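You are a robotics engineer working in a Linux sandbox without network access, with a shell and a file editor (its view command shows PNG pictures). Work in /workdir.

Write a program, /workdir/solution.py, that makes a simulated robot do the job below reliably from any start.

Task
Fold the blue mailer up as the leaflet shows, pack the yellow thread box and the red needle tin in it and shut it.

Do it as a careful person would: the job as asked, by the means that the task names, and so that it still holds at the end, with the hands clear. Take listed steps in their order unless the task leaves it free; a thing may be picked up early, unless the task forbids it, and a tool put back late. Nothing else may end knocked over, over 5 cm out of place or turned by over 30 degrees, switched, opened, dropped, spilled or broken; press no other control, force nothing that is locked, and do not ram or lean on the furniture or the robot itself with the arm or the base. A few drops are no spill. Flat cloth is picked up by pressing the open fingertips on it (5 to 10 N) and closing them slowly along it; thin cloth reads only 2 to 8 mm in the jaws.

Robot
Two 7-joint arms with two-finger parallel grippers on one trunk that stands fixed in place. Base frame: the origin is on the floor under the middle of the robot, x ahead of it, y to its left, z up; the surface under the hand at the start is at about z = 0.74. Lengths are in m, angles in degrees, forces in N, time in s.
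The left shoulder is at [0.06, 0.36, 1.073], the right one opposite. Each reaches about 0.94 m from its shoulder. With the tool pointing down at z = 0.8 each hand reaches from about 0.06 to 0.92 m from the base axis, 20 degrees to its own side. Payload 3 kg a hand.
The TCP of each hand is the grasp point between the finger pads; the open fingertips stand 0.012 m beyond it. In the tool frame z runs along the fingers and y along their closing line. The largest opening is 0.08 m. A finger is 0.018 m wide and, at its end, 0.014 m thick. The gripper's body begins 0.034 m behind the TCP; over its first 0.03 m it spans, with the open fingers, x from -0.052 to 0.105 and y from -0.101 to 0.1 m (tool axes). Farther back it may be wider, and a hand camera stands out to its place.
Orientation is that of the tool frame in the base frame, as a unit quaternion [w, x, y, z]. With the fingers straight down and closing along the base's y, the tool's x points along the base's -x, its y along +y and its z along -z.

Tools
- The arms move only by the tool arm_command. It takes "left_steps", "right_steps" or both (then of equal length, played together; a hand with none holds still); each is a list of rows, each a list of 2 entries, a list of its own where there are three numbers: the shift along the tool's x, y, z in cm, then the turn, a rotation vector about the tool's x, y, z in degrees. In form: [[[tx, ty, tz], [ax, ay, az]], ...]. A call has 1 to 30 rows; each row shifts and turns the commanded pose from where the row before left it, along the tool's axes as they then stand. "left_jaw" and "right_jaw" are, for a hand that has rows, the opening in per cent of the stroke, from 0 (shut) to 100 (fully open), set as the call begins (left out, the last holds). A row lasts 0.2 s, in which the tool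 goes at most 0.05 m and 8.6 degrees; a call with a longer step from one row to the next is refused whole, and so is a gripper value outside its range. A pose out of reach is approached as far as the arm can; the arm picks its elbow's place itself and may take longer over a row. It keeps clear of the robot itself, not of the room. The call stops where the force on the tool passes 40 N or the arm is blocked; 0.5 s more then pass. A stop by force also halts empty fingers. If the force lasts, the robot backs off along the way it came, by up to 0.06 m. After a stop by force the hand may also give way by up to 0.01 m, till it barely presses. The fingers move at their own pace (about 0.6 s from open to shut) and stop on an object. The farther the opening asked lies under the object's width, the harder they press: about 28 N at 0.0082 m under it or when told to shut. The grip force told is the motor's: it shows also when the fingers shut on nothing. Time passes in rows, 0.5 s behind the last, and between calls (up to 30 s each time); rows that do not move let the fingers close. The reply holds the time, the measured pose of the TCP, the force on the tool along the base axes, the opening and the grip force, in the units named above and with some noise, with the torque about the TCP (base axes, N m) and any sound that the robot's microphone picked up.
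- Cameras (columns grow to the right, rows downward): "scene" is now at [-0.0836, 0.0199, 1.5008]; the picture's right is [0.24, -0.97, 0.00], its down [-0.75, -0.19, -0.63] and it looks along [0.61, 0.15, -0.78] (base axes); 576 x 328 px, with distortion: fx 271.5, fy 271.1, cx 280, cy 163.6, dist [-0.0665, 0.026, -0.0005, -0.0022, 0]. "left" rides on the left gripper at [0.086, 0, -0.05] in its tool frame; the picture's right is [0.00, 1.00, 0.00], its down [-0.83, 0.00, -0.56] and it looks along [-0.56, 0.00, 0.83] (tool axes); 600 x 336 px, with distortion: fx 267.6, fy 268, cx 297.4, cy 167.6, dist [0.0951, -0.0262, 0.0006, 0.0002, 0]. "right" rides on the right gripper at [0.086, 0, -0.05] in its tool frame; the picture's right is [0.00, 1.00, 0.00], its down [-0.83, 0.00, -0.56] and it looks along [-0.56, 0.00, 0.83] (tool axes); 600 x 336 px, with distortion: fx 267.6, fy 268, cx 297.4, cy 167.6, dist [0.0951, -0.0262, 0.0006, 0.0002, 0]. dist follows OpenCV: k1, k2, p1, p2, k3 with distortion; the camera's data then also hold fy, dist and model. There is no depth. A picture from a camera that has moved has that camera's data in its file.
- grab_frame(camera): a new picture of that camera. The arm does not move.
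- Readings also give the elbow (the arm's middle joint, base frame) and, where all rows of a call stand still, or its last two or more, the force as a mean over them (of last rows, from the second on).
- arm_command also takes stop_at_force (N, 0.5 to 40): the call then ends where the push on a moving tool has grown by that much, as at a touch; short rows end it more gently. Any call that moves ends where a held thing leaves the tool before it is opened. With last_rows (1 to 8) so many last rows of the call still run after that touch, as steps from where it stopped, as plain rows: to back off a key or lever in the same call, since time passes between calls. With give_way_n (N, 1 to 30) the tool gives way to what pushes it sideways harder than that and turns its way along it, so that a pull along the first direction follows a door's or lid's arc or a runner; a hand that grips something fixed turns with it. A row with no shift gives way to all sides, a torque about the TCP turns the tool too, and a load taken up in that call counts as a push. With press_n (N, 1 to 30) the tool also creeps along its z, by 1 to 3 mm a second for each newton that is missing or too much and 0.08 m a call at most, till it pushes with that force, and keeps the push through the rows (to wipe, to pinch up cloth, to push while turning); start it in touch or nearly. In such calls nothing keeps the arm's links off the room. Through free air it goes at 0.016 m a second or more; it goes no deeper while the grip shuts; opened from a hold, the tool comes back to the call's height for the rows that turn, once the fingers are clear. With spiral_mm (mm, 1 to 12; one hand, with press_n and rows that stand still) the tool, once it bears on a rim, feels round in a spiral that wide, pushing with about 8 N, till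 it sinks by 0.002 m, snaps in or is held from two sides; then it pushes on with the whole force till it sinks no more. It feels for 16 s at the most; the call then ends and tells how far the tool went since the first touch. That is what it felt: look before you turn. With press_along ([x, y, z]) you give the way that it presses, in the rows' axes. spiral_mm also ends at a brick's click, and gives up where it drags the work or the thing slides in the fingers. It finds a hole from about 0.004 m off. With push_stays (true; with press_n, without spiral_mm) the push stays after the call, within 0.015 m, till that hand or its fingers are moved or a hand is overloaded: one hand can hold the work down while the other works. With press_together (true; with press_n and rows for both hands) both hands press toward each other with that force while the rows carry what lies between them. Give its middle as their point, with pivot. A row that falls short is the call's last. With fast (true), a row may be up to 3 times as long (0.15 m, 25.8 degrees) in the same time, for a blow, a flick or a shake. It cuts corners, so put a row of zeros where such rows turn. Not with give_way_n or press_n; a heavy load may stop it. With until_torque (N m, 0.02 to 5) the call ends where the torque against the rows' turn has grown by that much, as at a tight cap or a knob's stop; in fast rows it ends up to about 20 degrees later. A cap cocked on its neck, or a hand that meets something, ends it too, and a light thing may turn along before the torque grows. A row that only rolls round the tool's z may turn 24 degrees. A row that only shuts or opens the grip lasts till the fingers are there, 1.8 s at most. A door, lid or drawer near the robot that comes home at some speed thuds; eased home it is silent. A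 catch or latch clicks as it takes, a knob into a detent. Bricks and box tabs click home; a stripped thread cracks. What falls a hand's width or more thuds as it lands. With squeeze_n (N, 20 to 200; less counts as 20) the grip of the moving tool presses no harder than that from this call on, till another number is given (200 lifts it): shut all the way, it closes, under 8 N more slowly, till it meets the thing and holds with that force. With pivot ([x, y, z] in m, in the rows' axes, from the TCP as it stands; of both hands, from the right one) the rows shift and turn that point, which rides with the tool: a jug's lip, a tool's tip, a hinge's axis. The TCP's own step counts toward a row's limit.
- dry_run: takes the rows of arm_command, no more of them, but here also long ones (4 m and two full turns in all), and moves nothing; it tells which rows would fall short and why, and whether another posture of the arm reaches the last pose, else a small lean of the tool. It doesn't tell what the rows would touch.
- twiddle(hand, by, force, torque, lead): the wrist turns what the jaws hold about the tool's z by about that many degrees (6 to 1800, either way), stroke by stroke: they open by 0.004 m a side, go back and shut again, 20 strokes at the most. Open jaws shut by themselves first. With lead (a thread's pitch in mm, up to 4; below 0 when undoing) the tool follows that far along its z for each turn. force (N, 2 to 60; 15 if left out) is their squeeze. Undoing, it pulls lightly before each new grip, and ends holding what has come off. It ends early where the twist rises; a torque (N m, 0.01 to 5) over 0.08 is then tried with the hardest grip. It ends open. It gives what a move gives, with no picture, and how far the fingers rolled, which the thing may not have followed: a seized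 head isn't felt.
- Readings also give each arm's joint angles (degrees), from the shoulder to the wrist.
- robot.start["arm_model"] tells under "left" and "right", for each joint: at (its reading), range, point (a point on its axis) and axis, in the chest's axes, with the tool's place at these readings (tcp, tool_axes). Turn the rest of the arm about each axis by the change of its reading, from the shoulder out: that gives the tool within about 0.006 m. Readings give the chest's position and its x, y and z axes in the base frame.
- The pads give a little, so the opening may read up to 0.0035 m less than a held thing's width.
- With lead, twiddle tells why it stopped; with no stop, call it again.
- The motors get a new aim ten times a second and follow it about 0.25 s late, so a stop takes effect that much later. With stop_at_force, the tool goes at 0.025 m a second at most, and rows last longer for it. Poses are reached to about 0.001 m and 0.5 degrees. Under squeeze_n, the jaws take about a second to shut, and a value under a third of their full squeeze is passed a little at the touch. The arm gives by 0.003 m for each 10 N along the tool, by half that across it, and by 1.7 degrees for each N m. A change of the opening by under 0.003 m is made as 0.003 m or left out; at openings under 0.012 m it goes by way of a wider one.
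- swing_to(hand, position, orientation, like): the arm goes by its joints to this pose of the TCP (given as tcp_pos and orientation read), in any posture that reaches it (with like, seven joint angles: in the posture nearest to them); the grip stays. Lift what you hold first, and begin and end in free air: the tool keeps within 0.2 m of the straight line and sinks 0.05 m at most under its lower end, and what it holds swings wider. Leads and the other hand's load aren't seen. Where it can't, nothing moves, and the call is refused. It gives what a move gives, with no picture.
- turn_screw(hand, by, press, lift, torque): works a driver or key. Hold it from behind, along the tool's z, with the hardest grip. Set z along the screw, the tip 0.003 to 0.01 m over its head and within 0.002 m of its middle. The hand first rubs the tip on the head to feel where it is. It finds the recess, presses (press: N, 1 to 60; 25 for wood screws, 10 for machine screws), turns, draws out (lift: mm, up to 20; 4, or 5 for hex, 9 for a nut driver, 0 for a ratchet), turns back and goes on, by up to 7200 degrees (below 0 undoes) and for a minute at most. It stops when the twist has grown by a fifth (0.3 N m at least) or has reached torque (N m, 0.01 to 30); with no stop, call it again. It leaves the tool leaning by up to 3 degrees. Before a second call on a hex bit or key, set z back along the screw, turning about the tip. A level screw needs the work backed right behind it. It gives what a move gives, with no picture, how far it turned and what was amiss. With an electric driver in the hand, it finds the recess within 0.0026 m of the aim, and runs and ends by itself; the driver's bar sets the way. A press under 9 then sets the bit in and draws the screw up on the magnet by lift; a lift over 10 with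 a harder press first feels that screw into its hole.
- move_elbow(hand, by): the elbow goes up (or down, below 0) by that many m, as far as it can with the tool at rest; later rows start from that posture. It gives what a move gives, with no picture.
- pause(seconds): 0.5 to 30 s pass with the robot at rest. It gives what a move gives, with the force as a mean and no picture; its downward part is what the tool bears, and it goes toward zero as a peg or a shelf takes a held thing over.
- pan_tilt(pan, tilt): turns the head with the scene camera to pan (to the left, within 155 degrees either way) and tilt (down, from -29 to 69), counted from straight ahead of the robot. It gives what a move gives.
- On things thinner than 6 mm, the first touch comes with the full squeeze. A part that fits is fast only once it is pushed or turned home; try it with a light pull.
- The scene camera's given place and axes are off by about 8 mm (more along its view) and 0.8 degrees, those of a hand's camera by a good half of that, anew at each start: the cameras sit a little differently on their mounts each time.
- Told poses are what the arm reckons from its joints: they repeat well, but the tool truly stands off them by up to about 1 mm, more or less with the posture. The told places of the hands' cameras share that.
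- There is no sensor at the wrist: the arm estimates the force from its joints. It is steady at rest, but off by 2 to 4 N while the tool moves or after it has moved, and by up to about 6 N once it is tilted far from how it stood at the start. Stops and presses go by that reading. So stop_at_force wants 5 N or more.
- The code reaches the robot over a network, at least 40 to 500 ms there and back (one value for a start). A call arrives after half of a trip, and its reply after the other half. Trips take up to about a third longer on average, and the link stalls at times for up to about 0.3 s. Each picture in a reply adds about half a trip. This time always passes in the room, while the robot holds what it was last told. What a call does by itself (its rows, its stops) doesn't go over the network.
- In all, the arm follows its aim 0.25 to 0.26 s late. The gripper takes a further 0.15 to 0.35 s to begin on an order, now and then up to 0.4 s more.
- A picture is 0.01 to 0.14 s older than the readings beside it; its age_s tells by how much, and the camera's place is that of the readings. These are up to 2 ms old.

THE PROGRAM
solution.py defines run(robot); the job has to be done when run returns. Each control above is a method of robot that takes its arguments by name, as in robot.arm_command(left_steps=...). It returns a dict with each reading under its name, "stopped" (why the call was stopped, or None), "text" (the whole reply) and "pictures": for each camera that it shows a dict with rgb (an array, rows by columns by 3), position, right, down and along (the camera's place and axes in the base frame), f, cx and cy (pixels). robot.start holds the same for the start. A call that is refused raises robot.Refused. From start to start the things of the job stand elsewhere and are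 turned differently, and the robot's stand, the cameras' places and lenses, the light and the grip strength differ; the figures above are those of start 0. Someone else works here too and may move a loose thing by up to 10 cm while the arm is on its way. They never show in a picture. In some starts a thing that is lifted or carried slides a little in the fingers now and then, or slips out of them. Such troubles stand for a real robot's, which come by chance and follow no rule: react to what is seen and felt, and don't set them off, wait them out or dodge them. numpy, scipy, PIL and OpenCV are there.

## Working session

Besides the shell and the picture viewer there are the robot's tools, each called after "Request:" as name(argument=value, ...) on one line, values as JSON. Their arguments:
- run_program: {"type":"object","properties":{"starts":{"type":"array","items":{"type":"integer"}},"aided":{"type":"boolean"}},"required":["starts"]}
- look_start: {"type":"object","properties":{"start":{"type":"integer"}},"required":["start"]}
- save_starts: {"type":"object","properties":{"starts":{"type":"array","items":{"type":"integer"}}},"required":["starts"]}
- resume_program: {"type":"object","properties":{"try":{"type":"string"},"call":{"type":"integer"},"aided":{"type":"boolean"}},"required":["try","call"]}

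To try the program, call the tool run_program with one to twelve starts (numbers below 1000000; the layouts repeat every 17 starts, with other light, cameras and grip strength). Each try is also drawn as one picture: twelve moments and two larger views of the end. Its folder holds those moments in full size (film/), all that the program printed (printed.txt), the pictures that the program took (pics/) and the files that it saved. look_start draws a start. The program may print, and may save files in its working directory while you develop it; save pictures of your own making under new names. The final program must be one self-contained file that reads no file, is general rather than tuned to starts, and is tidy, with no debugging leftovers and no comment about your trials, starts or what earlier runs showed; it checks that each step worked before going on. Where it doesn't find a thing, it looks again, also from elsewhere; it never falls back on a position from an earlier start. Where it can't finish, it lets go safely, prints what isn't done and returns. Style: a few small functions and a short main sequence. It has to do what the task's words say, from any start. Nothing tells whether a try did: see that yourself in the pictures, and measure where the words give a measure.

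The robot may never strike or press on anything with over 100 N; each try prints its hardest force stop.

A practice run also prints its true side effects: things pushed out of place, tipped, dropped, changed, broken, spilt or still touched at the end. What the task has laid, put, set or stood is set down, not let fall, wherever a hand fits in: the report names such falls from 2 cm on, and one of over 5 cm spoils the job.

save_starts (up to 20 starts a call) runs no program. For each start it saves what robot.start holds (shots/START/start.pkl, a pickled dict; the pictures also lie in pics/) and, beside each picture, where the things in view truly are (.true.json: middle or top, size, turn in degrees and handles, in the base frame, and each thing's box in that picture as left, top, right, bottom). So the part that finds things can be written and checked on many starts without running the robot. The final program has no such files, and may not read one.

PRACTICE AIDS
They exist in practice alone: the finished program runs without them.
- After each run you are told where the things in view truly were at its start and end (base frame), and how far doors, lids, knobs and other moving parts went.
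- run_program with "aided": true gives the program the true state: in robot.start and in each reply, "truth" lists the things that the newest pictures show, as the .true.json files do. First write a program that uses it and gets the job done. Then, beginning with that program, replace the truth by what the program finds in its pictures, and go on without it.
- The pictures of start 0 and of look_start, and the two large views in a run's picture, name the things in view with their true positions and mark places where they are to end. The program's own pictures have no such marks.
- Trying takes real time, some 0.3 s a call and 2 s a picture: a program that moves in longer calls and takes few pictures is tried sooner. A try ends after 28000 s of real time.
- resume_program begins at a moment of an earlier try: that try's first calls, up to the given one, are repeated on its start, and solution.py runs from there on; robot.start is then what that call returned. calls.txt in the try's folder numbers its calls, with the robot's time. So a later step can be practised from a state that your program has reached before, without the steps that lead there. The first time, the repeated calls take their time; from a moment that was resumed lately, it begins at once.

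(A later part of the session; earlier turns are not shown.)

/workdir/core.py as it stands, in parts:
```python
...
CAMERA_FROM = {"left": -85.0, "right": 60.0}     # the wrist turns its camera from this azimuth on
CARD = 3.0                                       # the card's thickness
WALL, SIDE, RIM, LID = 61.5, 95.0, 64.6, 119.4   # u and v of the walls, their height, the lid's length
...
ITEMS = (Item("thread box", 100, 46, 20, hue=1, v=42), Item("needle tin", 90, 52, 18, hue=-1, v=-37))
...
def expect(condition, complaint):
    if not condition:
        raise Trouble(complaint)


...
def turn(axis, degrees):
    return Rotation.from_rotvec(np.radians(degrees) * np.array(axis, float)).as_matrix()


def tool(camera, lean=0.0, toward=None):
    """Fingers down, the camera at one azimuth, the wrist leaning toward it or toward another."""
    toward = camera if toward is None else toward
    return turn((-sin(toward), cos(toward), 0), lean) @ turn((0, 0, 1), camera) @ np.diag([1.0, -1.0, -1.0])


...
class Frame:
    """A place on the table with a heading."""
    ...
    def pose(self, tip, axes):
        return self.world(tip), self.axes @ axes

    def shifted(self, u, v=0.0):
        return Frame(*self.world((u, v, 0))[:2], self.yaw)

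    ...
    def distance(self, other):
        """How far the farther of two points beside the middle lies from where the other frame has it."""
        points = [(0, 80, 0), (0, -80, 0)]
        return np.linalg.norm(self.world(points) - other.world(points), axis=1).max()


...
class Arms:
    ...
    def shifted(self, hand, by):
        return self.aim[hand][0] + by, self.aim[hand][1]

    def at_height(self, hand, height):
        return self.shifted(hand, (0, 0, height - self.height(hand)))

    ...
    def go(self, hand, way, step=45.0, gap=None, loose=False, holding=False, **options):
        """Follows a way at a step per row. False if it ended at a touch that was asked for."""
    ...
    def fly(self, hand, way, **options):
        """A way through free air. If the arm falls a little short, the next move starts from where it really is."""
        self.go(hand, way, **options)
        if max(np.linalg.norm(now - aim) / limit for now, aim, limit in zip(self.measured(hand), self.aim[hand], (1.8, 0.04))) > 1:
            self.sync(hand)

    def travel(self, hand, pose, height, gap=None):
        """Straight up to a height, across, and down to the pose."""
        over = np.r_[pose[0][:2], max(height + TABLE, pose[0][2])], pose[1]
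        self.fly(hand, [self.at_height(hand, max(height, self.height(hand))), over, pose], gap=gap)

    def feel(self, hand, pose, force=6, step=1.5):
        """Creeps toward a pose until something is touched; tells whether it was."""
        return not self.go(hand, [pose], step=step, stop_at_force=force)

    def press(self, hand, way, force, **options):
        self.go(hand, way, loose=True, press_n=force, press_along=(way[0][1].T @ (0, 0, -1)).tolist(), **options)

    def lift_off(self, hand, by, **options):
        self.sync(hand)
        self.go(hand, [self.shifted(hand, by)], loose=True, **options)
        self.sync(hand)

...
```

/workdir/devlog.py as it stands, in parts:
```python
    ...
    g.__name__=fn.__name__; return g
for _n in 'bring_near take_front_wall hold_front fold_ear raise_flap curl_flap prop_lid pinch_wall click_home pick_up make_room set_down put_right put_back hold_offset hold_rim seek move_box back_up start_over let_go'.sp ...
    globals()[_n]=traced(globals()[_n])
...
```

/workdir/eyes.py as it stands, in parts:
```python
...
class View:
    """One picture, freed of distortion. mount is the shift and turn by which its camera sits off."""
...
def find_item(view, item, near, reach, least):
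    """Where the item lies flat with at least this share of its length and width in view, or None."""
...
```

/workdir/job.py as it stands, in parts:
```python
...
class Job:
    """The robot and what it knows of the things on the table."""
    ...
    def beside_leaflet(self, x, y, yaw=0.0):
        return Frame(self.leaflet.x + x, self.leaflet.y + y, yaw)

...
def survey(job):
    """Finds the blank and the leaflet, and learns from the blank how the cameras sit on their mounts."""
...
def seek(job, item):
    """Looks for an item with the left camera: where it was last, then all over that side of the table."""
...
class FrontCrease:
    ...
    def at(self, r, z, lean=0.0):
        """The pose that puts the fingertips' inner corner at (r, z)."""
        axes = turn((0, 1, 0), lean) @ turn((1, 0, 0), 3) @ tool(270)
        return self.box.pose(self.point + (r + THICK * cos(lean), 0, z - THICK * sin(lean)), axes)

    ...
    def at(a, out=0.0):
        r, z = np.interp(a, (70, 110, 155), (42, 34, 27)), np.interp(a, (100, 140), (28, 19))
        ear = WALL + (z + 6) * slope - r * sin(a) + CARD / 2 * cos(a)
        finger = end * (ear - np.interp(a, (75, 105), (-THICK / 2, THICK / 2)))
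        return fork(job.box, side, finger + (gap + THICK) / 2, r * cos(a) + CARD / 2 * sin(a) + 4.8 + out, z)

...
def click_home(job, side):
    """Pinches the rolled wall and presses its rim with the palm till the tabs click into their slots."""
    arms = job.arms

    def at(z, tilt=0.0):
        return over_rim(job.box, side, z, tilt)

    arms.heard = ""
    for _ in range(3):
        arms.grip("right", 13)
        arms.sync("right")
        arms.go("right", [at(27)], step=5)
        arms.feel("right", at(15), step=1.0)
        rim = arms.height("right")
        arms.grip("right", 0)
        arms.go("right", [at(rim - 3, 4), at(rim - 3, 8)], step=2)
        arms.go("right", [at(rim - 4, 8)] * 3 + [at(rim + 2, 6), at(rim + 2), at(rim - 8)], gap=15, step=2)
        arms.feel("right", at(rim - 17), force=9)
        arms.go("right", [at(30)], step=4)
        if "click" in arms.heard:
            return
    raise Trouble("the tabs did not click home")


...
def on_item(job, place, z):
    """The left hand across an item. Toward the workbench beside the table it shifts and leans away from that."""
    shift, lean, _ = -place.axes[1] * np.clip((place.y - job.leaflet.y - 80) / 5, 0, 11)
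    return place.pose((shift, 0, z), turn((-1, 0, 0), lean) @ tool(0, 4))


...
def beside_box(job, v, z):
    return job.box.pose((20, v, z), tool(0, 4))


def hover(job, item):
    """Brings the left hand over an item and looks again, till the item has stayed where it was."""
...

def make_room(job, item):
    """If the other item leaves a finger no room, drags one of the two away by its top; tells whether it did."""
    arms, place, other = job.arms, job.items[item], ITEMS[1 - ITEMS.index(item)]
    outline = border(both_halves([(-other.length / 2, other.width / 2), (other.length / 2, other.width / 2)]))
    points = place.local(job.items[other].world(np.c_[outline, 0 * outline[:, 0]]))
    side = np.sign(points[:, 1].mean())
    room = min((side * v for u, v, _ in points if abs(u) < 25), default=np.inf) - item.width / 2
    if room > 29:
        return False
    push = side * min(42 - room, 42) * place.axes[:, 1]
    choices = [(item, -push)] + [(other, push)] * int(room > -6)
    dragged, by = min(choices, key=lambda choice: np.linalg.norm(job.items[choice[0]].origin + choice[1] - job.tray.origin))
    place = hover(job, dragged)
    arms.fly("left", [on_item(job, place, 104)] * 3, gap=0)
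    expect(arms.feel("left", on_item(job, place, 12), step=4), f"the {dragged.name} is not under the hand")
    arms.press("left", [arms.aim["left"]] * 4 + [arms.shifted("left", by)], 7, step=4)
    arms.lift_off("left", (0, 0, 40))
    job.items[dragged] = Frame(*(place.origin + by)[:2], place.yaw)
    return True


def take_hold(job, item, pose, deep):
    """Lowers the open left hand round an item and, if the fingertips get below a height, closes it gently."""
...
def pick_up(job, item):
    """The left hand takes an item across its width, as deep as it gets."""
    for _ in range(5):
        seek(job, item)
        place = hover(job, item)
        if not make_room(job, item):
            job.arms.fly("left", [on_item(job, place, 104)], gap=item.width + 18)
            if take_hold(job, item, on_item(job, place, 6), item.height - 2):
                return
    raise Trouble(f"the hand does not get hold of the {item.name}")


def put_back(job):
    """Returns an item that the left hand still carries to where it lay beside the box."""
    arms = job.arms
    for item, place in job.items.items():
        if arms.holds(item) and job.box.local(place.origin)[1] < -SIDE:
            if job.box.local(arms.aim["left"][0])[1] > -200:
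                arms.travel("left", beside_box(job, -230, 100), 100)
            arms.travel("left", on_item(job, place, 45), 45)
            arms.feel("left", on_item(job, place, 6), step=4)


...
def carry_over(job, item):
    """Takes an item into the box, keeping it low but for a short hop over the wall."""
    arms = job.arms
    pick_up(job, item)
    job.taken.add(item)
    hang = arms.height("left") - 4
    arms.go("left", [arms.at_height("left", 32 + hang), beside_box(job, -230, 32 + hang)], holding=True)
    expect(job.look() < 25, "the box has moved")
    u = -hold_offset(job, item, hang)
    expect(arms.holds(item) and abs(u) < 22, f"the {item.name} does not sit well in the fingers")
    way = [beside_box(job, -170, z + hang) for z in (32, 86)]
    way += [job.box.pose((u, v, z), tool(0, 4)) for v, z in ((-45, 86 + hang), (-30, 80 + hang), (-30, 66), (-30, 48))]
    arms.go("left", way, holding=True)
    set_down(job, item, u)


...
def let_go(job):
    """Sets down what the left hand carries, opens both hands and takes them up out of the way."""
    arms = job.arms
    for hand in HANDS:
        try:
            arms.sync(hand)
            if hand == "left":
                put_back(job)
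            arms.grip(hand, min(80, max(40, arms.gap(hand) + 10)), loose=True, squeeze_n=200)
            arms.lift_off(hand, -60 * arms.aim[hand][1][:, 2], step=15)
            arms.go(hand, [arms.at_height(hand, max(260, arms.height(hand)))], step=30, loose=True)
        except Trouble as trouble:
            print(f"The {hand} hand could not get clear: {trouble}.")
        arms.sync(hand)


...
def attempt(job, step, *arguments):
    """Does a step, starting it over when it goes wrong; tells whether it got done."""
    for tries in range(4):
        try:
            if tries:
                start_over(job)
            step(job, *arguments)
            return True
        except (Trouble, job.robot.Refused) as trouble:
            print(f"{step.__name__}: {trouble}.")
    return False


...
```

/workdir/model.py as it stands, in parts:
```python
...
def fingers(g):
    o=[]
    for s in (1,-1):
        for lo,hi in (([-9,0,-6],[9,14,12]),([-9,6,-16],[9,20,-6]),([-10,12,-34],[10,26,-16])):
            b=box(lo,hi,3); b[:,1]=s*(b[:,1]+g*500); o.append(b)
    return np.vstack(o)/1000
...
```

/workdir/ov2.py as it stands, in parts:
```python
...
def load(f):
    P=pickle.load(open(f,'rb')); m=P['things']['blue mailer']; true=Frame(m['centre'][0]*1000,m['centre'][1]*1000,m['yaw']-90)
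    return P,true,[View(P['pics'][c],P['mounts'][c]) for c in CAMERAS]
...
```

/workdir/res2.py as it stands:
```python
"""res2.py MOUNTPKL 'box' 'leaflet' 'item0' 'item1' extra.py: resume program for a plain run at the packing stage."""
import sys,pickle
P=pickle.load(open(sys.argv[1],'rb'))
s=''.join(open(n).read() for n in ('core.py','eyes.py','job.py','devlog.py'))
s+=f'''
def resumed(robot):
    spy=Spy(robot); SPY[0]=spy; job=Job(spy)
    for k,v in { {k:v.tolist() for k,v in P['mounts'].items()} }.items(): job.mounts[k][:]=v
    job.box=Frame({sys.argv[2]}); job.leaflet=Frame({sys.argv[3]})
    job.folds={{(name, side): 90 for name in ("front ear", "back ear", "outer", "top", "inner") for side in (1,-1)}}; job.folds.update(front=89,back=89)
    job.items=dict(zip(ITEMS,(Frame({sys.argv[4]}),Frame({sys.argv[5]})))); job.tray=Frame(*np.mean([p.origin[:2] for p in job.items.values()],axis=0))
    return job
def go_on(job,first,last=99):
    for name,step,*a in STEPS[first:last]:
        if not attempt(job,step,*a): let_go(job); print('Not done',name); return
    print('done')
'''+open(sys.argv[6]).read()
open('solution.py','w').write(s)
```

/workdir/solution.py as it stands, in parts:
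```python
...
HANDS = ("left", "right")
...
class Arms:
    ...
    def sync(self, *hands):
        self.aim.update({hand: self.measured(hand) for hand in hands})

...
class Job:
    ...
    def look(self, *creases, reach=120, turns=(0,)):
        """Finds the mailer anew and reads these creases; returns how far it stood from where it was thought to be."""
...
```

View /workdir/a.png

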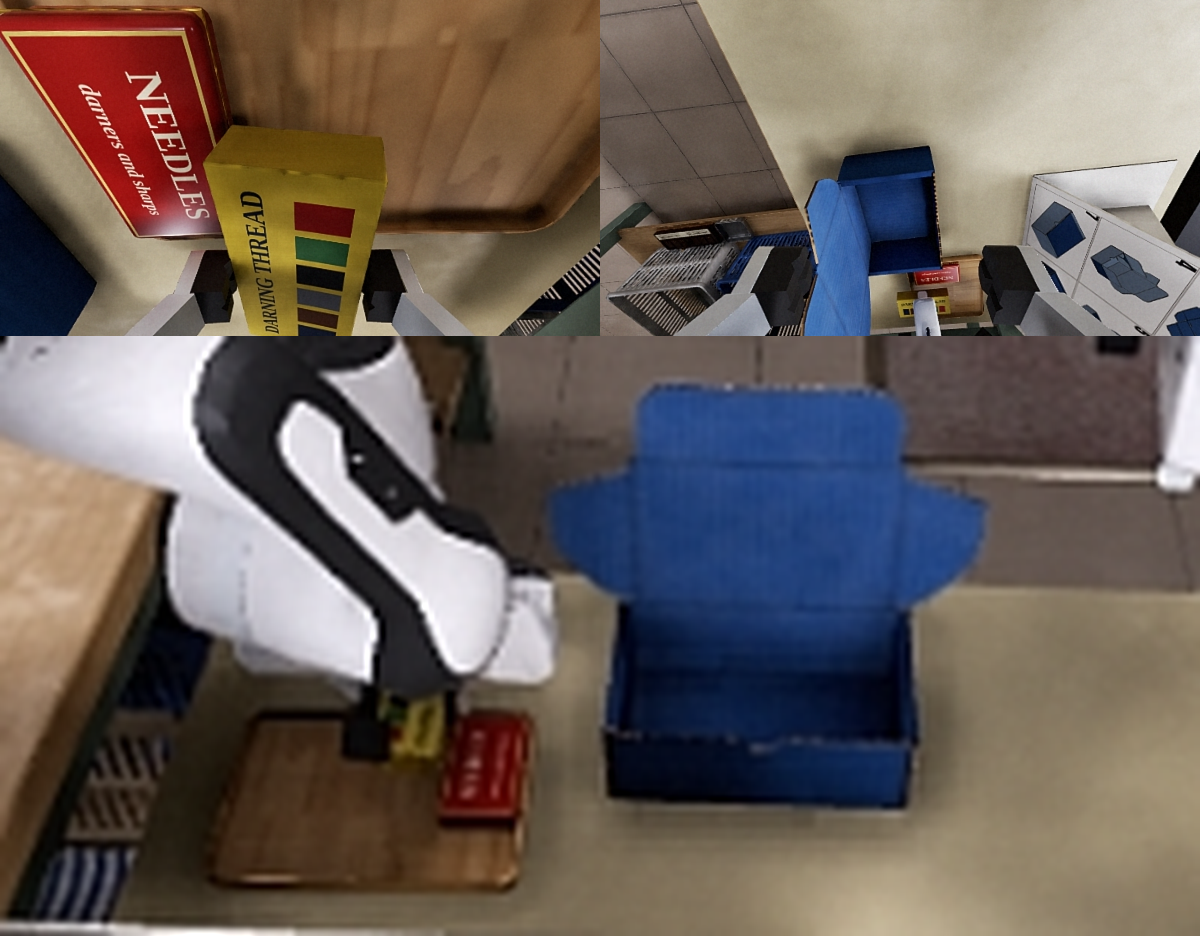

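```bash
cd /workdir && ls runs/086_start223 | head -5; grep -n -A22 "== click_home" runs/086_start223/log.txt | cut -c1-210; grep -n "LOOK" runs/086_start223/log.txt | tail -14 | cut -c1-260; cat check.py | head -60; cat runs/088_start227/pics/005_scene.json
```

```text
calls.txt
film
film.png
joints.txt
log.txt
125:== click_home -1
126-138  288s R 37.9,-95.1,31.2 f-1,0,-1 g12.2  
127-139  290s R 38.2,-94.3,27.6 f-1,-0,3 g12.2  
128-140  292s R 37.8,-94.0,23.8 f-1,0,-1 g12.2  STOP row 8 (right hand): changed by as much as was asked
129-141  294s R 37.8,-94.2,24.2 f-1,0,-2 g9.2  
130-142  296s R 38.2,-96.6,22.6 f-1,-1,1 g10.8  
131-143  300s R 37.4,-96.1,20.9 f-1,-1,5 g14.8 click, click 
132-144  301s R 37.2,-96.3,20.5 f0,-1,-2 g14.8  STOP row 4 (right hand): changed by as much as was asked
133-145  302s R 39.1,-94.5,30.0 f-0,-0,-2 g14.8  
134-146  304s L 10.2,-540.3,260.0 f-0,-2,-0 g79.9  
135-147  306s R 39.1,-94.0,29.9 f-1,-1,-2 g9.5  
136-148  308s R 30.3,-192.2,29.7 f-1,0,-1 g9.5  
137-149  310s R 38.9,-94.4,29.6 f-1,-0,-1 g49.6  
138-150  312s R 38.6,-94.2,110.6 f-2,-0,-1 g49.6  
139-151  314s R 46.0,215.8,259.3 f-1,-1,-3 g49.6  
140-154 LOOK (636,-62,180) moved 6.9 share 0.85 cpu 0.6 | true [-0.7 -0.7  1. ] dyaw 0.3 F=88 B=88 Tuck=18 fe+=-7
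141-== roll_wall 1
142-== hold_front 1
143-155  319s L 62.0,-86.0,93.1 f-2,1,2 g49.8  
144-158 LOOK (636,-62,180) moved 1.0 share 0.75 cpu 0.7 | true [-1.1 -1.4  1. ] dyaw 0.1 F=88 B=88 Tuck=18 fe-=90 fe+=-7 be-=90 O-=90 T-=86 I-=93
145-159  322s swing_to L 61.4,-86.7,93.0 f-3,-1,1 g49.8 j3 42  
146-160  323s swing_to L 61.3,-86.7,93.1 f-4,-1,0 g49.8 j3 43  
147-161  326s L 60.5,-62.8,32.9 f-2,-1,0 g49.8  
--
184:== click_home 1
185-196  406s R 39.6,95.2,25.5 f-1,-1,-2 g13.3  
186-197  407s R 38.5,95.1,27.3 f-1,0,-2 g13.3  
187-198  410s R 38.1,94.9,21.0 f-2,-1,0 g13.3 click, click STOP row 11 (right hand): changed by as much as was asked
188-199  412s R 38.2,94.9,21.0 f-1,-1,-1 g9.4  
189-200  413s R 36.9,96.1,20.7 f1,0,5 g10.6  
190-201  417s R 37.3,94.3,19.8 f2,-1,13 g14.6  
191-202  419s R 37.3,94.4,19.9 f0,-1,-1 g14.6  STOP row 4 (right hand): changed by as much as was asked
192-203  420s R 38.5,95.6,29.8 f-2,0,-1 g14.6  
193-204  421s L 25.8,-443.7,260.0 f-3,1,-1 g39.9  
194-205  423s R 38.5,95.7,29.6 f-2,-0,-2 g9.5  
195-206  425s R 43.9,33.9,29.5 f-1,-0,-1 g9.5  
196-207  427s R 38.8,95.7,29.6 f-1,0,-1 g49.6  
197-208  428s R 38.8,95.2,109.3 f-4,0,-1 g49.6  
198-209  431s R 45.5,215.1,259.4 f-2,-1,-2 g49.6  
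199-212 LOOK (631,-1,179) moved 2.6 share 0.83 cpu 0.7 | true [-0.6 -0.5  1. ] dyaw 0.6 F=89 B=89 Tuck=18 fe+=90 be+=90 T-=86 O+=90 T+=90 I+=90
200-== pack thread box
201-== pick_up thread box
202-== seek thread box
203-213  435s L 5.8,-320.0,220.0 f1,-0,0 g79.9  
204-214 ITEM thread box (627,289,113) true [ 0.8 -3.7 14. ] dyaw 0
205-214 ITEM needle tin (547,257,120) true [-5.   1.9 13. ] dyaw 0
206-215  437s L 7.4,-289.9,103.3 f-2,1,0 g79.9  
149:165 LOOK (638,-63,179) moved 2.5 share 0.65 cpu 0.7 back=89 | true [ 0.7 -1.8  2. ] dyaw 0.6 F=90 B=88 fe-=90 fe+=-7 be-=90 O-=90 T-=86 I-=93
169:184 LOOK (635,-62,180) moved 3.0 share 0.65 cpu 0.7 outer+1=46 | true [-2.7 -0.1  2. ] dyaw -0.8 F=90 B=88 Tuck=18 fe-=90 fe+=86 be-=90 be+=84 O-=90 T-=86 I-=93 O+=45
199:212 LOOK (631,-1,179) moved 2.6 share 0.83 cpu 0.7 | true [-0.6 -0.5  1. ] dyaw 0.6 F=89 B=89 Tuck=18 fe+=90 be+=90 T-=86 O+=90 T+=90 I+=90
215:223 LOOK (631,-1,179) moved 0.3 share 0.86 cpu 0.5 | true [-0.6 -0.3  1. ] dyaw 0.7 F=89 B=89 Tuck=18 fe-=90 be-=90 O-=90 T-=86 I-=93 T+=90
245:245 LOOK (632,-2,179) moved 0.3 share 0.86 cpu 0.5 | true [-0.5 -0.5  1. ] dyaw 0.7 F=89 B=89 Tuck=18 fe-=90 be-=90 O-=90 T-=86 I-=93 T+=90
263:260 LOOK (633,-3,179) moved 1.7 share 0.70 cpu 0.6 | true [ 0.5 -1.5  1. ] dyaw 1.0 F=89 B=89 Tuck=18 fe-=90 be-=90 O-=90 T-=86 I-=93 T+=90 I+=89
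271:270 LOOK (632,-5,178) moved 3.1 share 0.63 cpu 0.8 wing+1=89 | true [ 0.8 -2.3  2. ] dyaw 0.5 F=90 B=89 Tuck=18 fe-=90 be-=90 O-=90 T-=86 I-=94 O+=90 T+=90 W+=91
277:276 LOOK (629,-5,179) moved 3.5 share 0.66 cpu 0.5 | true [-1.7 -1.9  1. ] dyaw -0.3 F=90 B=89 fe-=90 fe+=90 O-=90 T-=85 I-=94 O+=90 T+=90 I+=89 W+=91
286:287 LOOK (627,-6,180) moved 2.6 share 0.60 cpu 0.6 wing-1=89 | true [-2.6 -1.2  2. ] dyaw -0.5 F=90 B=90 Tuck=18 fe+=90 O-=90 T-=85 I-=94 O+=90 T+=90 I+=90 W-=91 W+=90
296:296 LOOK (620,-110,269) moved 1.8 share 0.95 cpu 0.9 tuck=21 lid=0 | true [-0.7  0.9  1. ] dyaw 0.6 F=90 B=90 Tuck=18 fe+=90 O-=90 T-=85 I-=94 T+=90 W-=90 W+=90
298:300 LOOK (620,-111,269) moved 1.8 share 0.92 cpu 0.4 | true [-1.6  0.8  1. ] dyaw 1.2 F=90 B=90 Tuck=18 be+=90 O-=90 T-=85 I-=94 O+=90 T+=90 I+=89 W-=90 W+=90
307:312 LOOK (619,-113,269) moved 2.4 share 0.83 cpu 0.9 tuck=59 lid=8 | true [0.4 0.9 1. ] dyaw 0.4 F=90 B=91 Lid=5 Tuck=62 fe+=90 O-=90 T-=85 I-=94 T+=90 W-=90 W+=90
311:316 LOOK (618,-113,269) moved 1.1 share 0.77 cpu 0.5 | true [-0.4  1.7  1. ] dyaw 0.3 F=90 B=91 Lid=5 Tuck=62 O-=90 T-=85 I-=94 O+=90 T+=90 I+=89 W-=90 W+=90
330:339 LOOK (620,-116,268) moved 2.1 share 0.89 cpu 0.8 lid=90 | true [-0.8  0.3  1. ] dyaw -0.3 F=89 B=91 Lid=91 Tuck=88 O-=90 T-=85 I-=94 O+=90 T+=90 I+=89 W-=90 W+=90
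"""Kinematic dry check of solution.py with vision stubbed."""
import sys,os,fake,types,numpy as np,model as M
from multiprocessing import Pool
def load():
    m=types.ModuleType('sol'); exec(compile(open('solution.py').read(),'solution.py','exec'),m.__dict__); return m
class F2(fake.Fake):
    def selfmove(s,h,j,d):
        F=M.frames(h,j); G=np.array(F[:7]); Jm=(np.c_[np.cross(G[:,:3,2],F[-1][:3,3]-G[:,:3,3]),G[:,:3,2]]*M.sgn(h)[:,None]).T
        n=np.linalg.svd(Jm)[2][-1]; n*=np.sign(n[2]-n[0]); j=j+d*n; j[2]/=.96; return M.ik(h,j,*s.cmd[h])[0]
    def move_elbow(s,hand,by):
        j=s.j[hand]; z=lambda j:M.frames(hand,j)[3][2,3]
        for _ in range(60):
            k=max((s.selfmove(hand,j,d) for d in (3,-3)),key=z)
            if z(k)<=z(j): break
            j=k
        s.j[hand]=j; return s.reply()
    def swing_to(s,hand,position,orientation,like):
        j=s.j[hand]; goal=j[2]+(like[2]-j[2])*.38
        for _ in range(80):
            if j[2]>goal: break
            j=s.selfmove(hand,j,2)
        s.j[hand]=j; return s.reply()
    def reply(s):
        r=super().reply(); r['heard']='click'
        for h in ('left','right'): r[h+'_finger_force']=0
        return r
def one(n):
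    m=load(); f=F2(n); T=f.T; ml=T['blue mailer']
    m.expect=lambda c,t: None
    def survey(job):
        job.box=box=m.Frame(1000*ml['centre'][0],1000*ml['centre'][1],(ml['yaw']-90+70)%360-70); job.leaflet=m.Frame(1000*f.L[0][0],1000*f.L[0][1])
        for left,right in (((90,230,300),(190,110,270)),((70,170,270),(280,170,270))):
            job.watch('right',*right,box.shifted(-60)); job.watch('left',*left,box.shifted(-60))
    def look(job,*a,**k):
        job.box=m.Frame(job.box.x,job.box.y,(job.box.yaw+60)%360-60); return 0
    def find_item(view,item,near,reach,least=0):
        t=T.get('yellow thread box' if item.hue>0 else 'red needle tin')
        if not t: return m.Frame(1000*f.L[0][0]+245,1000*f.L[0][1]+50,0)
        yaw=t['yaw']+(0 if t['size'][0]>t['size'][1] else 90)
        return m.Frame(1000*t['centre'][0],1000*t['centre'][1],(yaw+30)%180-30)
    m.Job.look=look; m.Job.views=lambda job,*c:[None]; m.find_item=find_item; m.hold_offset=lambda job,item,hang:0; m.Arms.holds=lambda a,item:True; m.make_room=lambda job,item:False
    m.STEPS[0]=('find',survey)
    for name in 'hold_x bring_near take_front_wall hold_front fold_ear raise_flap curl_flap prop_lid pinch_wall click_home pick_up lies_inside set_down hold_rim leave_rim back_up'.split():
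        def wrap(fn,name=name):
            def g(job,*a):
                old=f.stage; f.stage=old.split('/')[0]+'/'+name; r=fn(job,*a); f.stage=old; return r
            return g
        if hasattr(m,name): setattr(m,name,wrap(getattr(m,name)))
    job=m.Job(f)
    if 'box' in sys.argv:
        ac=f.arm_command; last=[None]
        def cmd(**k):
            key=(job.box,str(job.folds))
            if job.box and key!=last[0]: last[0]=key; f.set_box(job.box,job.folds)
            return ac(**k)
        f.arm_command=cmd
    for _,step,*args in m.STEPS:
        f.stage=step.__name__+''.join(str(a if isinstance(a,int) else a.hue) for a in args)
        step(job,*args)
    if 'recover' in sys.argv: f.stage='start_over'; m.start_over(job)
{"position": [-0.0788, 0.0035, 1.5044], "right": [0.0405, -0.9992, 0.0], "down": [-0.7478, -0.0303, -0.6633], "along": [0.6627, 0.0268, -0.7484], "f": 253.7, "cx": 280.0, "cy": 163.6, "fy": 253.4, "dist": [-0.0665, 0.026, -0.0005, -0.0022, 0], "model": "radial", "age_s": 0.017}
```

```bash
cd /workdir && python - <<'E'
import re,glob
for d in sorted(glob.glob('runs/08[06]_start*')):
    L=open(d+'/log.txt').read().split('\n')
    out=[]
    for i,l in enumerate(L):
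        if l.startswith('== click_home'):
            j=i+6
            a=re.search(r'R [-\d.]+,[-\d.]+,([-\d.]+) f[-\d]+,[-\d]+,([-\d]+)',L[j]); b=re.search(r'R [-\d.]+,[-\d.]+,([-\d.]+) f[-\d]+,[-\d]+,([-\d]+).*?(row \d+|$)',L[j+1])
            out.append(f"z{a[1]} f{a[2]} -> z{b[1]} {b[3]}")
    T=[l for l in L if 'LOOK' in l and 'T-=' in l]; T2=[l for l in L if 'LOOK' in l and 'T+=' in l]
    print(d[5:],out,re.search(r'T-=\d+',T[-1])[0] if T else '',re.search(r'T\+=\d+',T2[-1])[0] if T2 else '')
E
```

```text
080_start119 ['z21.1 f13 -> z19.9 row 4', 'z19.8 f12 -> z20.0 row 4'] T-=87 T+=88
080_start120 ['z20.4 f16 -> z19.9 row 4', 'z19.8 f17 -> z19.9 row 5'] T-=89 T+=89
080_start121 ['z20.7 f16 -> z19.9 row 5', 'z20.0 f16 -> z20.1 row 4'] T-=89 T+=89
080_start122 ['z21.0 f4 -> z20.7 row 5', 'z19.8 f14 -> z19.9 row 5'] T-=81 T+=89
080_start123 ['z21.0 f14 -> z20.2 row 5', 'z20.0 f16 -> z20.1 row 4'] T-=88 T+=89
080_start124 ['z20.2 f10 -> z19.7 row 5', 'z19.4 f19 -> z19.5 row 4'] T-=88 T+=89
080_start125 ['z20.4 f15 -> z19.9 row 5', 'z19.9 f16 -> z20.0 row 4'] T-=89 T+=90
080_start127 ['z21.2 f9 -> z20.1 row 6', 'z19.6 f15 -> z19.8 row 4'] T-=86 T+=89
080_start128 ['z20.1 f18 -> z19.7 row 5', 'z19.9 f18 -> z19.9 row 4'] T-=88 T+=89
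080_start130 ['z20.3 f15 -> z20.2 row 5', 'z20.1 f14 -> z20.2 row 4'] T-=88 T+=89
080_start132 ['z21.3 f14 -> z20.3 row 5', 'z20.2 f13 -> z20.3 row 5'] T-=87 T+=89
080_start133 ['z21.0 f7 -> z20.3 row 5', 'z19.4 f14 -> z19.9 row 4'] T-=84 T+=89
086_start212 ['z20.1 f15 -> z19.7 row 6', 'z19.7 f16 -> z19.8 row 5'] T-=89 T+=89
086_start213 ['z20.9 f14 -> z19.7 row 5', 'z19.9 f16 -> z20.0 row 4'] T-=88 T+=89
086_start214 ['z20.0 f14 -> z19.6 row 5', 'z19.6 f15 -> z19.6 row 4'] T-=88 T+=90
086_start215 ['z20.4 f16 -> z20.0 row 5', 'z20.8 f10 -> z20.2 row 5'] T-=88 T+=90
086_start216 ['z20.8 f13 -> z20.0 row 5', 'z20.0 f13 -> z20.0 row 4'] T-=89 T+=88
086_start217 ['z20.5 f14 -> z19.9 row 6', 'z19.6 f14 -> z19.7 row 4'] T-=88 T+=90
086_start218 ['z19.5 f15 -> z19.2 row 5', 'z19.4 f16 -> z19.5 row 4'] T-=88 T+=90
086_start219 ['z20.9 f13 -> z20.0 row 5', 'z20.4 f13 -> z20.1 row 5'] T-=88 T+=88
086_start220 ['z20.9 f12 -> z19.9 row 5', 'z19.9 f15 -> z20.1 row 4'] T-=88 T+=89
086_start221 ['z20.4 f13 -> z19.4 row 5'] T-=89 T+=43
086_start222 ['z20.3 f13 -> z19.9 row 4', 'z19.9 f14 -> z20.1 row 5'] T-=88 T+=88
086_start223 ['z20.9 f5 -> z20.5 row 4', 'z19.8 f13 -> z19.9 row 4'] T-=85 T+=90
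```

```bash
cd /workdir && python - <<'E'
s=open('job.py').read()
def rep(a,b):
    global s
    assert s.count(a)==1,(a,s.count(a)); s=s.replace(a,b)
rep('''        arms.feel("right", at(rim - 17), force=9)
''','''        arms.feel("right", at(rim - 17), force=max(9, 23 - arms.state["right_wrist_force"][2]))
''')
rep('''def make_room(job, item):
    """If the other item leaves a finger no room, drags one of the two away by its top; tells whether it did."""
    arms, place, other = job.arms, job.items[item], ITEMS[1 - ITEMS.index(item)]
''','''def drag(job, item, by):
    """Slides an item along by its top, with the shut left fingers."""
    arms, place = job.arms, hover(job, item)
    arms.fly("left", [on_item(job, place, 104)] * 3, gap=0)
    expect(arms.feel("left", on_item(job, place, 12), step=4), f"the {item.name} is not under the hand")
    arms.press("left", [arms.aim["left"]] * 4 + [arms.shifted("left", by)], 7, step=4)
    arms.lift_off("left", (0, 0, 40))
    job.items[item] = Frame(*(place.origin + by)[:2], place.yaw)


def make_room(job, item):
    """If the other item leaves a finger no room, drags one of the two away; tells whether it did."""
    place, other = job.items[item], ITEMS[1 - ITEMS.index(item)]
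''')
rep('''    dragged, by = min(choices, key=lambda choice: np.linalg.norm(job.items[choice[0]].origin + choice[1] - job.tray.origin))
    place = hover(job, dragged)
    arms.fly("left", [on_item(job, place, 104)] * 3, gap=0)
    expect(arms.feel("left", on_item(job, place, 12), step=4), f"the {dragged.name} is not under the hand")
    arms.press("left", [arms.aim["left"]] * 4 + [arms.shifted("left", by)], 7, step=4)
    arms.lift_off("left", (0, 0, 40))
    job.items[dragged] = Frame(*(place.origin + by)[:2], place.yaw)
    return True
''','''    drag(job, *min(choices, key=lambda choice: np.linalg.norm(job.items[choice[0]].origin + choice[1] - job.tray.origin)))
    return True
''')
rep('''    """The left hand takes an item across its width, as deep as it gets."""
    for _ in range(5):
        seek(job, item)
        place = hover(job, item)
        if not make_room(job, item):
            job.arms.fly("left", [on_item(job, place, 104)], gap=item.width + 18)
            if take_hold(job, item, on_item(job, place, 6), item.height - 2):
                return
    raise''','''    """The left hand takes an item across its width. Where it can't, it first drags the item toward the tray's middle."""
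    blocked = None
    for _ in range(6):
        seek(job, item)
        place = hover(job, item)
        if blocked and place.distance(blocked) < 10:
            inward, blocked = job.tray.origin - place.origin, None
            drag(job, item, inward * 40 / max(np.linalg.norm(inward), 40))
        elif not make_room(job, item):
            job.arms.fly("left", [on_item(job, place, 104)], gap=item.width + 18)
            if take_hold(job, item, on_item(job, place, 6), item.height - 2):
                return
            blocked = place
    raise''')
rep('''    shift, lean, _ = -place.axes[1] * np.clip((place.y - job.leaflet.y - 80) / 5, 0, 11)
    return place.pose((shift, 0, z), turn((-1, 0, 0), lean) @ tool(0, 4))
''','''    shift, lean, _ = -place.axes[1] * np.clip((place.y - job.leaflet.y - BENCH) / 5, 0, 11)
    return place.pose((shift, 0, z), turn((-1, 0, 0), lean) @ tool(0, 4))


def off_bench(job, pose):
    """The pose, shifted as far from the workbench as the hand needs to turn round."""
    return np.minimum(pose[0], (np.inf, job.leaflet.y + BENCH, np.inf)), pose[1]
''')
rep('''            arms.travel("left", on_item(job, place, 45), 45)
''','''            arms.travel("left", off_bench(job, on_item(job, place, 45)), 45)
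            arms.go("left", [on_item(job, place, 45)])
''')
rep('''    arms.go("left", [arms.at_height("left", 32 + hang), beside_box(job, -230, 32 + hang)], holding=True)
''','''    lifted = arms.at_height("left", 42 + hang)
    arms.go("left", [lifted, off_bench(job, lifted), beside_box(job, -230, 42 + hang)], holding=True)
''')
rep("for z in (32, 86)]","for z in (42, 86)]")
open('job.py','w').write(s)
s=open('core.py').read()
rep('''CARD = 3.0 ''','''BENCH = 80.0                                     # left of the leaflet's middle by more, a hand is near the workbench
CARD = 3.0 ''')
open('core.py','w').write(s)
s=open('devlog.py').read()
rep("pick_up make_room set_down","pick_up make_room drag set_down")
open('devlog.py','w').write(s)
E
cat > replay_survey.py <<'E'
"""replay_survey.py RUN_DIR: mounts, leaflet from a plain run's saved survey pictures -> mounts.pkl"""
import sys,json,glob,pickle,types,numpy as np
from PIL import Image
m=types.ModuleType('s'); exec(''.join(open(n).read() for n in ('core.py','eyes.py','job.py')),m.__dict__)
fs=sorted(glob.glob(f'runs/{sys.argv[1]}/pics/*.json'))[3:]
def pic(f):
    j=json.load(open(f)); j['rgb']=np.array(Image.open(f[:-4]+'png').convert('RGB')); return j
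class R:
    start=None
    def grab_frame(s,camera):
        f=fs.pop(0); assert camera in f,f; return {'pictures':{camera:pic(f)}}
m.Arms=lambda r:None; m.Job.watch=lambda *a:None
job=m.Job(R()); m.survey(job)
print('box',job.box.x,job.box.y,job.box.yaw,'leaflet',job.leaflet.x,job.leaflet.y,job.leaflet.yaw)
for n in sys.argv[2:]:
    v=m.View(pic(f'runs/{sys.argv[1]}/pics/{n}_left.json'),job.mounts['left'])
    for it in m.ITEMS:
        p=m.find_item(v,it,job.beside_leaflet(240,50),350,.85); print(n,it.name,p and (round(p.x),round(p.y),round(p.yaw)))
pickle.dump(dict(mounts=job.mounts),open('mounts.pkl','wb'))
E
python replay_survey.py 088_start227 248 293 295; cat extra.py
```

```text
box 629.407581539716 -209.1972409732082 0.9180586712157988 leaflet 321.40758153971603 182.8027590267918 0.0
248 thread box (549, 315, 0)
248 needle tin (554, 229, 7)
293 thread box None
293 needle tin (578, 185, 0)
295 thread box None
295 needle tin (583, 181, 1)
def run(robot):
    job=resumed(robot); job.taken=set(ITEMS); job.items[ITEMS[0]]=job.box.shifted(0,38)
    start_over(job)
    go_on(job,9,10)
    job.look()
```

```bash
cd /workdir && cat > extra.py <<'E'
def run(robot):
    job=resumed(robot); job.arms.sync(*HANDS)
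    late=job.arms.state['time_s']>500
    job.look()
    if late:
        job.taken={ITEMS[0]}; job.items[ITEMS[0]]=job.box.shifted(-8,42); job.items[ITEMS[1]]=Frame(580,183,0)
    go_on(job,9 if late else 8,10)
    job.look()
E
python res2.py mounts.pkl '630,0,180' '321.4,182.8' '549,315,0' '554,229,7' extra.py && python -c "compile(open('solution.py').read(),'s','exec')"
```

```text
(no output)
```

Request:
resume_program(try="088_start227", call=258, aided=false)

```text
start 227: the program ran to its end; ended at 620 s after 44 calls; force stops 2, the hardest at 40 N; side effects: none; picture: runs/089_start227/film.png
truly, at the start (base frame, m): blue mailer middle [0.63, -0.211, 0.741], turned 91.0 degrees; yellow thread box middle [0.549, 0.314, 0.754], turned 0.0 degrees; blue mailer inside top [0.626, -0.211, 0.743], turned 91.0 degrees; red needle tin middle [0.554, 0.225, 0.753], turned 7.0 degrees; blue mailer lid middle [0.446, -0.213, 0.741], turned to -0.0 degrees (shut 90.0, open 0.0); blue mailer left lid wing middle [0.446, -0.324, 0.741], turned to 0.0 degrees (shut 90.0, open 0.0); blue mailer back wall middle [0.537, -0.212, 0.741], turned to -0.0 degrees (shut 90.0, open 0.0); blue mailer tuck flap middle [0.358, -0.215, 0.741], turned to -0.0 degrees (shut 90.0, open 0.0); blue mailer left back ear middle [0.54, -0.334, 0.741], turned to 0.0 degrees (shut 90.0, open 0.0); blue mailer right lid wing middle [0.443, -0.103, 0.741], turned to 0.0 degrees (shut 90.0, open 0.0); posting tray middle [0.552, 0.269, 0.746], turned 3.0 degrees; blue mailer right back ear middle [0.537, -0.09, 0.741], turned to 0.0 degrees (shut 90.0, open 0.0); blue mailer left outer wall middle [0.632, -0.34, 0.741], turned to 0.0 degrees (shut 90.0, open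 0.0); blue mailer left wall top middle [0.633, -0.375, 0.741], turned to 0.0 degrees (shut 90.0, open 0.0); blue mailer right outer wall middle [0.628, -0.081, 0.741], turned to 0.0 degrees (shut 90.0, open 0.0); blue mailer right inner wall middle [0.627, -0.011, 0.741], turned to 0.0 degrees (shut 90.0, open 0.0)
truly, at the end (base frame, m): blue mailer middle [0.632, -0.001, 0.741], turned -90.0 degrees; yellow thread box middle [0.638, -0.039, 0.753], turned -180.0 degrees; blue mailer inside top [0.636, -0.001, 0.743], turned -90.0 degrees; red needle tin middle [0.638, 0.037, 0.752], turned -180.0 degrees; posting tray middle [0.56, 0.251, 0.746], turned 1.0 degrees; blue mailer left lid wing middle [0.695, 0.11, 0.865], turned to -0.2 degrees (shut 90.0, open 0.0); blue mailer left wall top middle [0.632, 0.095, 0.805], turned to 89.9 degrees (shut 90.0, open 0.0); blue mailer right lid wing middle [0.694, -0.111, 0.865], turned to 0.3 degrees (shut 90.0, open 0.0); blue mailer left outer wall middle [0.632, 0.098, 0.773], turned to 89.6 degrees (shut 90.0, open 0.0); blue mailer left front ear middle [0.598, 0.095, 0.772], turned to 89.5 degrees (shut 90.0, open 0.0); blue mailer left inner wall middle [0.632, 0.091, 0.774], turned to 89.4 degrees (shut 90.0, open 0.0); blue mailer left back ear middle [0.666, 0.095, 0.772], turned to 89.5 degrees (shut 90.0, open 0.0); blue mailer tuck flap middle [0.695, -0.001, 0.952], turned to 0.1 degrees (shut 90.0, open 0.0); blue mailer right wall top middle [0.632, -0.096, 0.805], turned to 89.5 degrees (shut 90.0, open 0.0); blue mailer right outer wall middle [0.632, -0.099, 0.773], turned to 89.6 degrees (shut 90.0, open 0.0); blue mailer right inner wall middle [0.632, -0.092, 0.774], turned to 89.8 degrees (shut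 90.0, open 0.0)
truly, parts that move: blue mailer lid turns from 90 (shut) to 0 (open) degrees: -0 at the start, -0.8 to 3.4 on the way, 0.2 at the end; blue mailer left lid wing turns from 90 (shut) to 0 (open) degrees: 0 at the start, -0.2 to 0.2 on the way, -0.2 at the end; blue mailer back wall turns from 90 (shut) to 0 (open) degrees: -0 at the start, -0 to 138 on the way, 89.4 at the end; blue mailer tuck flap turns from 90 (shut) to 0 (open) degrees: -0 at the start, -0 to 0.1 on the way, 0.1 at the end; blue mailer left back ear turns from 90 (shut) to 0 (open) degrees: 0 at the start, -0.4 to 150.5 on the way, 89.5 at the end; blue mailer right lid wing turns from 90 (shut) to 0 (open) degrees: 0 at the start, 0 to 0.3 on the way, 0.3 at the end; blue mailer right back ear turns from 90 (shut) to 0 (open) degrees: 0 at the start, 0 to 144 on the way, 89.5 at the end; blue mailer left outer wall turns from 90 (shut) to 0 (open) degrees: 0 at the start, -2.8 to 90.4 on the way, 89.6 at the end
done
```

```bash
cd /workdir; cut -c1-170 runs/089_start227/log.txt
```

```text
  3 LOOK (631,-0,180) moved 1.5 share 0.94 cpu 0.5 | 
== pack needle tin
== pick_up needle tin
== seek needle tin
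  4  543s L 52.4,-213.8,219.9 f-1,-1,-1 g79.6  
  5 ITEM thread box (638,-42,0) None
  5 ITEM needle tin (579,182,0) None
  6  547s L 53.6,-182.7,103.7 f1,0,-0 g79.6  
  7 ITEM thread box None None
  7 ITEM needle tin (583,181,1) None
== make_room needle tin
  -> False
  8  549s L 50.1,-181.9,103.6 f0,-0,-1 g69.8  
  9  554s L 49.1,-181.8,19.4 f1,0,-1 g69.8  STOP row 24 (left hand): changed by as much as was asked
== seek needle tin
 10  559s L 48.6,-210.1,219.1 f-0,1,-3 g79.6  
 11 ITEM thread box (637,-40,0) None
 11 ITEM needle tin (579,183,2) None
 12  563s L 53.2,-182.4,102.9 f1,-1,-0 g79.6  
 13 ITEM thread box None None
 13 ITEM needle tin (583,181,1) None
== drag needle tin [-13.3  37.7   0. ]
 14  564s L 48.0,-180.9,102.9 f2,-0,-0 g79.6  
 15 ITEM thread box None None
 15 ITEM needle tin (583,181,1) None
 16  566s L 48.1,-180.7,103.0 f2,-0,-0 g0.0  
 17  572s L 47.9,-181.2,22.8 f0,-1,0 g0.0  STOP row 23 (left hand): changed by as much as was asked
 18  575s L 59.6,-217.9,22.7 f-1,2,6 g0.0  
 19  577s L 60.7,-220.1,59.1 f0,-1,-1 g0.0  
== seek needle tin
 20  582s L 63.0,-248.2,220.4 f-0,0,-1 g79.6  
 21 ITEM thread box None None
 21 ITEM needle tin (566,220,-0) None
 22  586s L 67.5,-219.2,103.4 f0,-1,-1 g79.6  
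 23 ITEM thread box None None
 23 ITEM needle tin (569,219,1) None
== make_room needle tin
  -> False
 24  588s L 63.2,-218.3,103.7 f0,-1,0 g69.6  
 25  594s L 62.4,-218.1,5.9 f1,0,-2 g69.6  
 26  596s L 62.6,-218.0,7.1 f1,0,-2 g51.6  
 27  602s L 19.8,-230.4,44.4 f2,-1,-2 g51.6  
 30 LOOK (631,0,180) moved 0.8 share 0.94 cpu 0.4 | 
== hold_offset needle tin 2.92462151920779
  -> -5.0
 32  606s L 4.4,-29.8,49.2 f1,-0,-2 g51.6  
== set_down needle tin 5.0
 33  607s L 4.3,-37.6,48.9 f0,-1,-2 g51.6  
 34  608s L 4.4,-36.7,30.8 f-0,0,0 g51.6  
 35  610s L -2.7,-37.5,31.1 f0,1,-0 g51.6  
 36  612s L -3.6,-37.4,11.6 f-0,0,3 g51.6  
 37  614s L -3.7,-37.3,11.8 f1,-0,4 g61.6  
 38  615s L 4.3,-37.5,90.1 f-0,1,-1 g61.6  
 39  617s L 9.0,-18.8,150.5 f-1,-0,-1 g79.6  
 40 ITEM thread box (637,-40,0) None
 40 ITEM needle tin (637,37,0) None
 41  619s L 19.4,-281.1,150.0 f1,-0,-1 g79.6  
 44 LOOK (631,0,180) moved 0.6 share 0.94 cpu 0.4 | 
```

Request:
resume_program(try="088_start227", call=214, aided=false)

```text
start 227: the program ran to its end; ended at 539 s after 50 calls; force stops 0; side effects: none; picture: runs/090_start227/film.png
truly, at the start (base frame, m): blue mailer middle [0.63, -0.211, 0.741], turned 91.0 degrees; yellow thread box middle [0.549, 0.314, 0.754], turned 0.0 degrees; blue mailer inside top [0.626, -0.211, 0.743], turned 91.0 degrees; red needle tin middle [0.554, 0.225, 0.753], turned 7.0 degrees; blue mailer lid middle [0.446, -0.213, 0.741], turned to -0.0 degrees (shut 90.0, open 0.0); blue mailer left lid wing middle [0.446, -0.324, 0.741], turned to 0.0 degrees (shut 90.0, open 0.0); blue mailer back wall middle [0.537, -0.212, 0.741], turned to -0.0 degrees (shut 90.0, open 0.0); blue mailer tuck flap middle [0.358, -0.215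, 0.741], turned to -0.0 degrees (shut 90.0, open 0.0); blue mailer left back ear middle [0.54, -0.334, 0.741], turned to 0.0 degrees (shut 90.0, open 0.0); blue mailer right lid wing middle [0.443, -0.103, 0.741], turned to 0.0 degrees (shut 90.0, open 0.0); posting tray middle [0.552, 0.269, 0.746], turned 3.0 degrees; blue mailer right back ear middle [0.537, -0.09, 0.741], turned to 0.0 degrees (shut 90.0, open 0.0); blue mailer left outer wall middle [0.632, -0.34, 0.741], turned to 0.0 degrees (shut 90.0, open 0.0); blue mailer left wall top middle [0.633, -0.375, 0.741], turned to 0.0 degrees (shut 90.0, open 0.0); blue mailer right outer wall middle [0.628, -0.081, 0.741], turned to 0.0 degrees (shut 90.0, open 0.0); blue mailer right inner wall middle [0.627, -0.011, 0.741], turned to 0.0 degrees (shut 90.0, open 0.0)
truly, at the end (base frame, m): blue mailer middle [0.632, -0.001, 0.741], turned -90.0 degrees; yellow thread box middle [0.64, -0.042, 0.753], turned -180.0 degrees; blue mailer inside top [0.636, -0.001, 0.743], turned -90.0 degrees; red needle tin middle [0.638, 0.037, 0.752], turned 180.0 degrees; posting tray middle [0.552, 0.269, 0.746], turned 3.0 degrees; blue mailer left lid wing middle [0.695, 0.11, 0.865], turned to -0.2 degrees (shut 90.0, open 0.0); blue mailer right lid wing middle [0.695, -0.111, 0.865], turned to 0.3 degrees (shut 90.0, open 0.0); blue mailer left wall top middle [0.632, 0.095, 0.805], turned to 90.0 degrees (shut 90.0, open 0.0); blue mailer left outer wall middle [0.632, 0.098, 0.773], turned to 89.6 degrees (shut 90.0, open 0.0); blue mailer left front ear middle [0.598, 0.094, 0.772], turned to 89.5 degrees (shut 90.0, open 0.0); blue mailer left inner wall middle [0.632, 0.091, 0.774], turned to 89.4 degrees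 (shut 90.0, open 0.0); blue mailer left back ear middle [0.666, 0.094, 0.772], turned to 89.5 degrees (shut 90.0, open 0.0); blue mailer right wall top middle [0.632, -0.096, 0.805], turned to 89.5 degrees (shut 90.0, open 0.0); blue mailer tuck flap middle [0.695, -0.001, 0.952], turned to 0.1 degrees (shut 90.0, open 0.0); blue mailer right outer wall middle [0.632, -0.099, 0.773], turned to 89.6 degrees (shut 90.0, open 0.0); blue mailer right inner wall middle [0.632, -0.092, 0.774], turned to 89.8 degrees (shut 90.0, open 0.0)
truly, parts that move: blue mailer lid turns from 90 (shut) to 0 (open) degrees: -0 at the start, -0.8 to 3.4 on the way, 0.2 at the end; blue mailer left lid wing turns from 90 (shut) to 0 (open) degrees: 0 at the start, -0.2 to 0.2 on the way, -0.2 at the end; blue mailer back wall turns from 90 (shut) to 0 (open) degrees: -0 at the start, -0 to 138 on the way, 89.4 at the end; blue mailer tuck flap turns from 90 (shut) to 0 (open) degrees: -0 at the start, -0 to 0.1 on the way, 0.1 at the end; blue mailer left back ear turns from 90 (shut) to 0 (open) degrees: 0 at the start, -0.4 to 150.5 on the way, 89.5 at the end; blue mailer right lid wing turns from 90 (shut) to 0 (open) degrees: 0 at the start, 0 to 0.3 on the way, 0.3 at the end; blue mailer right back ear turns from 90 (shut) to 0 (open) degrees: 0 at the start, 0 to 144 on the way, 89.5 at the end; blue mailer left outer wall turns from 90 (shut) to 0 (open) degrees: 0 at the start, -2.8 to 90.4 on the way, 89.6 at the end
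done
```

```bash
cd /workdir && cut -c1-150 runs/090_start227/log.txt | sed -n 1,24p; python - <<'E'
s=open('job.py').read()
a='''        except Trouble as trouble:
            print(f"The {hand}'''
assert s.count(a)==1
s=s.replace(a,'''        except (Trouble, job.robot.Refused) as trouble:
            print(f"The {hand}''')
open('job.py','w').write(s)
E
cat core.py eyes.py job.py > solution.py && python check.py 0 13 | cut -c1-200 | tail -20; for f in core eyes job; do cp $f.py old/${f}_091.py; done; cp solution.py old/solution_091.py
```

```text
  3 LOOK (631,-0,180) moved 1.7 share 0.86 cpu 0.6 | 
== pack thread box
== pick_up thread box
== seek thread box
  4  457s L 83.5,-342.1,220.1 f-1,-0,-1 g79.8  
  5 ITEM thread box (549,315,0) None
  5 ITEM needle tin (554,229,8) None
  6  461s L 83.1,-316.0,103.9 f1,-0,-1 g79.8  
  7 ITEM thread box (548,315,0) None
  7 ITEM needle tin (558,227,9) None
== make_room thread box
  -> False
  8  463s L 83.3,-315.7,103.9 f0,-0,-0 g63.8  
  9  468s L 82.6,-316.7,13.1 f0,-0,-0 g63.8  STOP row 25 (left hand): changed by as much as was asked
 10  471s L 82.5,-316.8,14.4 f1,-0,2 g45.6  
 11  477s L 20.3,-230.0,51.2 f2,-0,-1 g45.7  
 14 LOOK (631,-0,180) moved 0.2 share 0.93 cpu 0.5 | 
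== hold_offset thread box 10.12660424797923
  -> -1.0
 16  481s L 0.7,-29.5,47.1 f-0,0,-1 g45.7  
== set_down thread box 1.0
 17  483s L 1.0,42.1,45.6 f2,-0,-2 g45.7  
 18  484s L 0.4,42.3,28.2 f1,-1,-2 g45.7  
 19  485s L -7.7,42.2,29.3 f0,-1,-2 g45.7  
raise_walls/take_front_wall hands=10(s0,n1)[149,-370,56] [321,-407,43]
overfold_front hands=14(s0,n1)[229,-175,12] [265,-330,57]
roll_wall1/curl_flap Rleaf=22(s13,n1)[222,-268,87]
time 575.1999999999997
```

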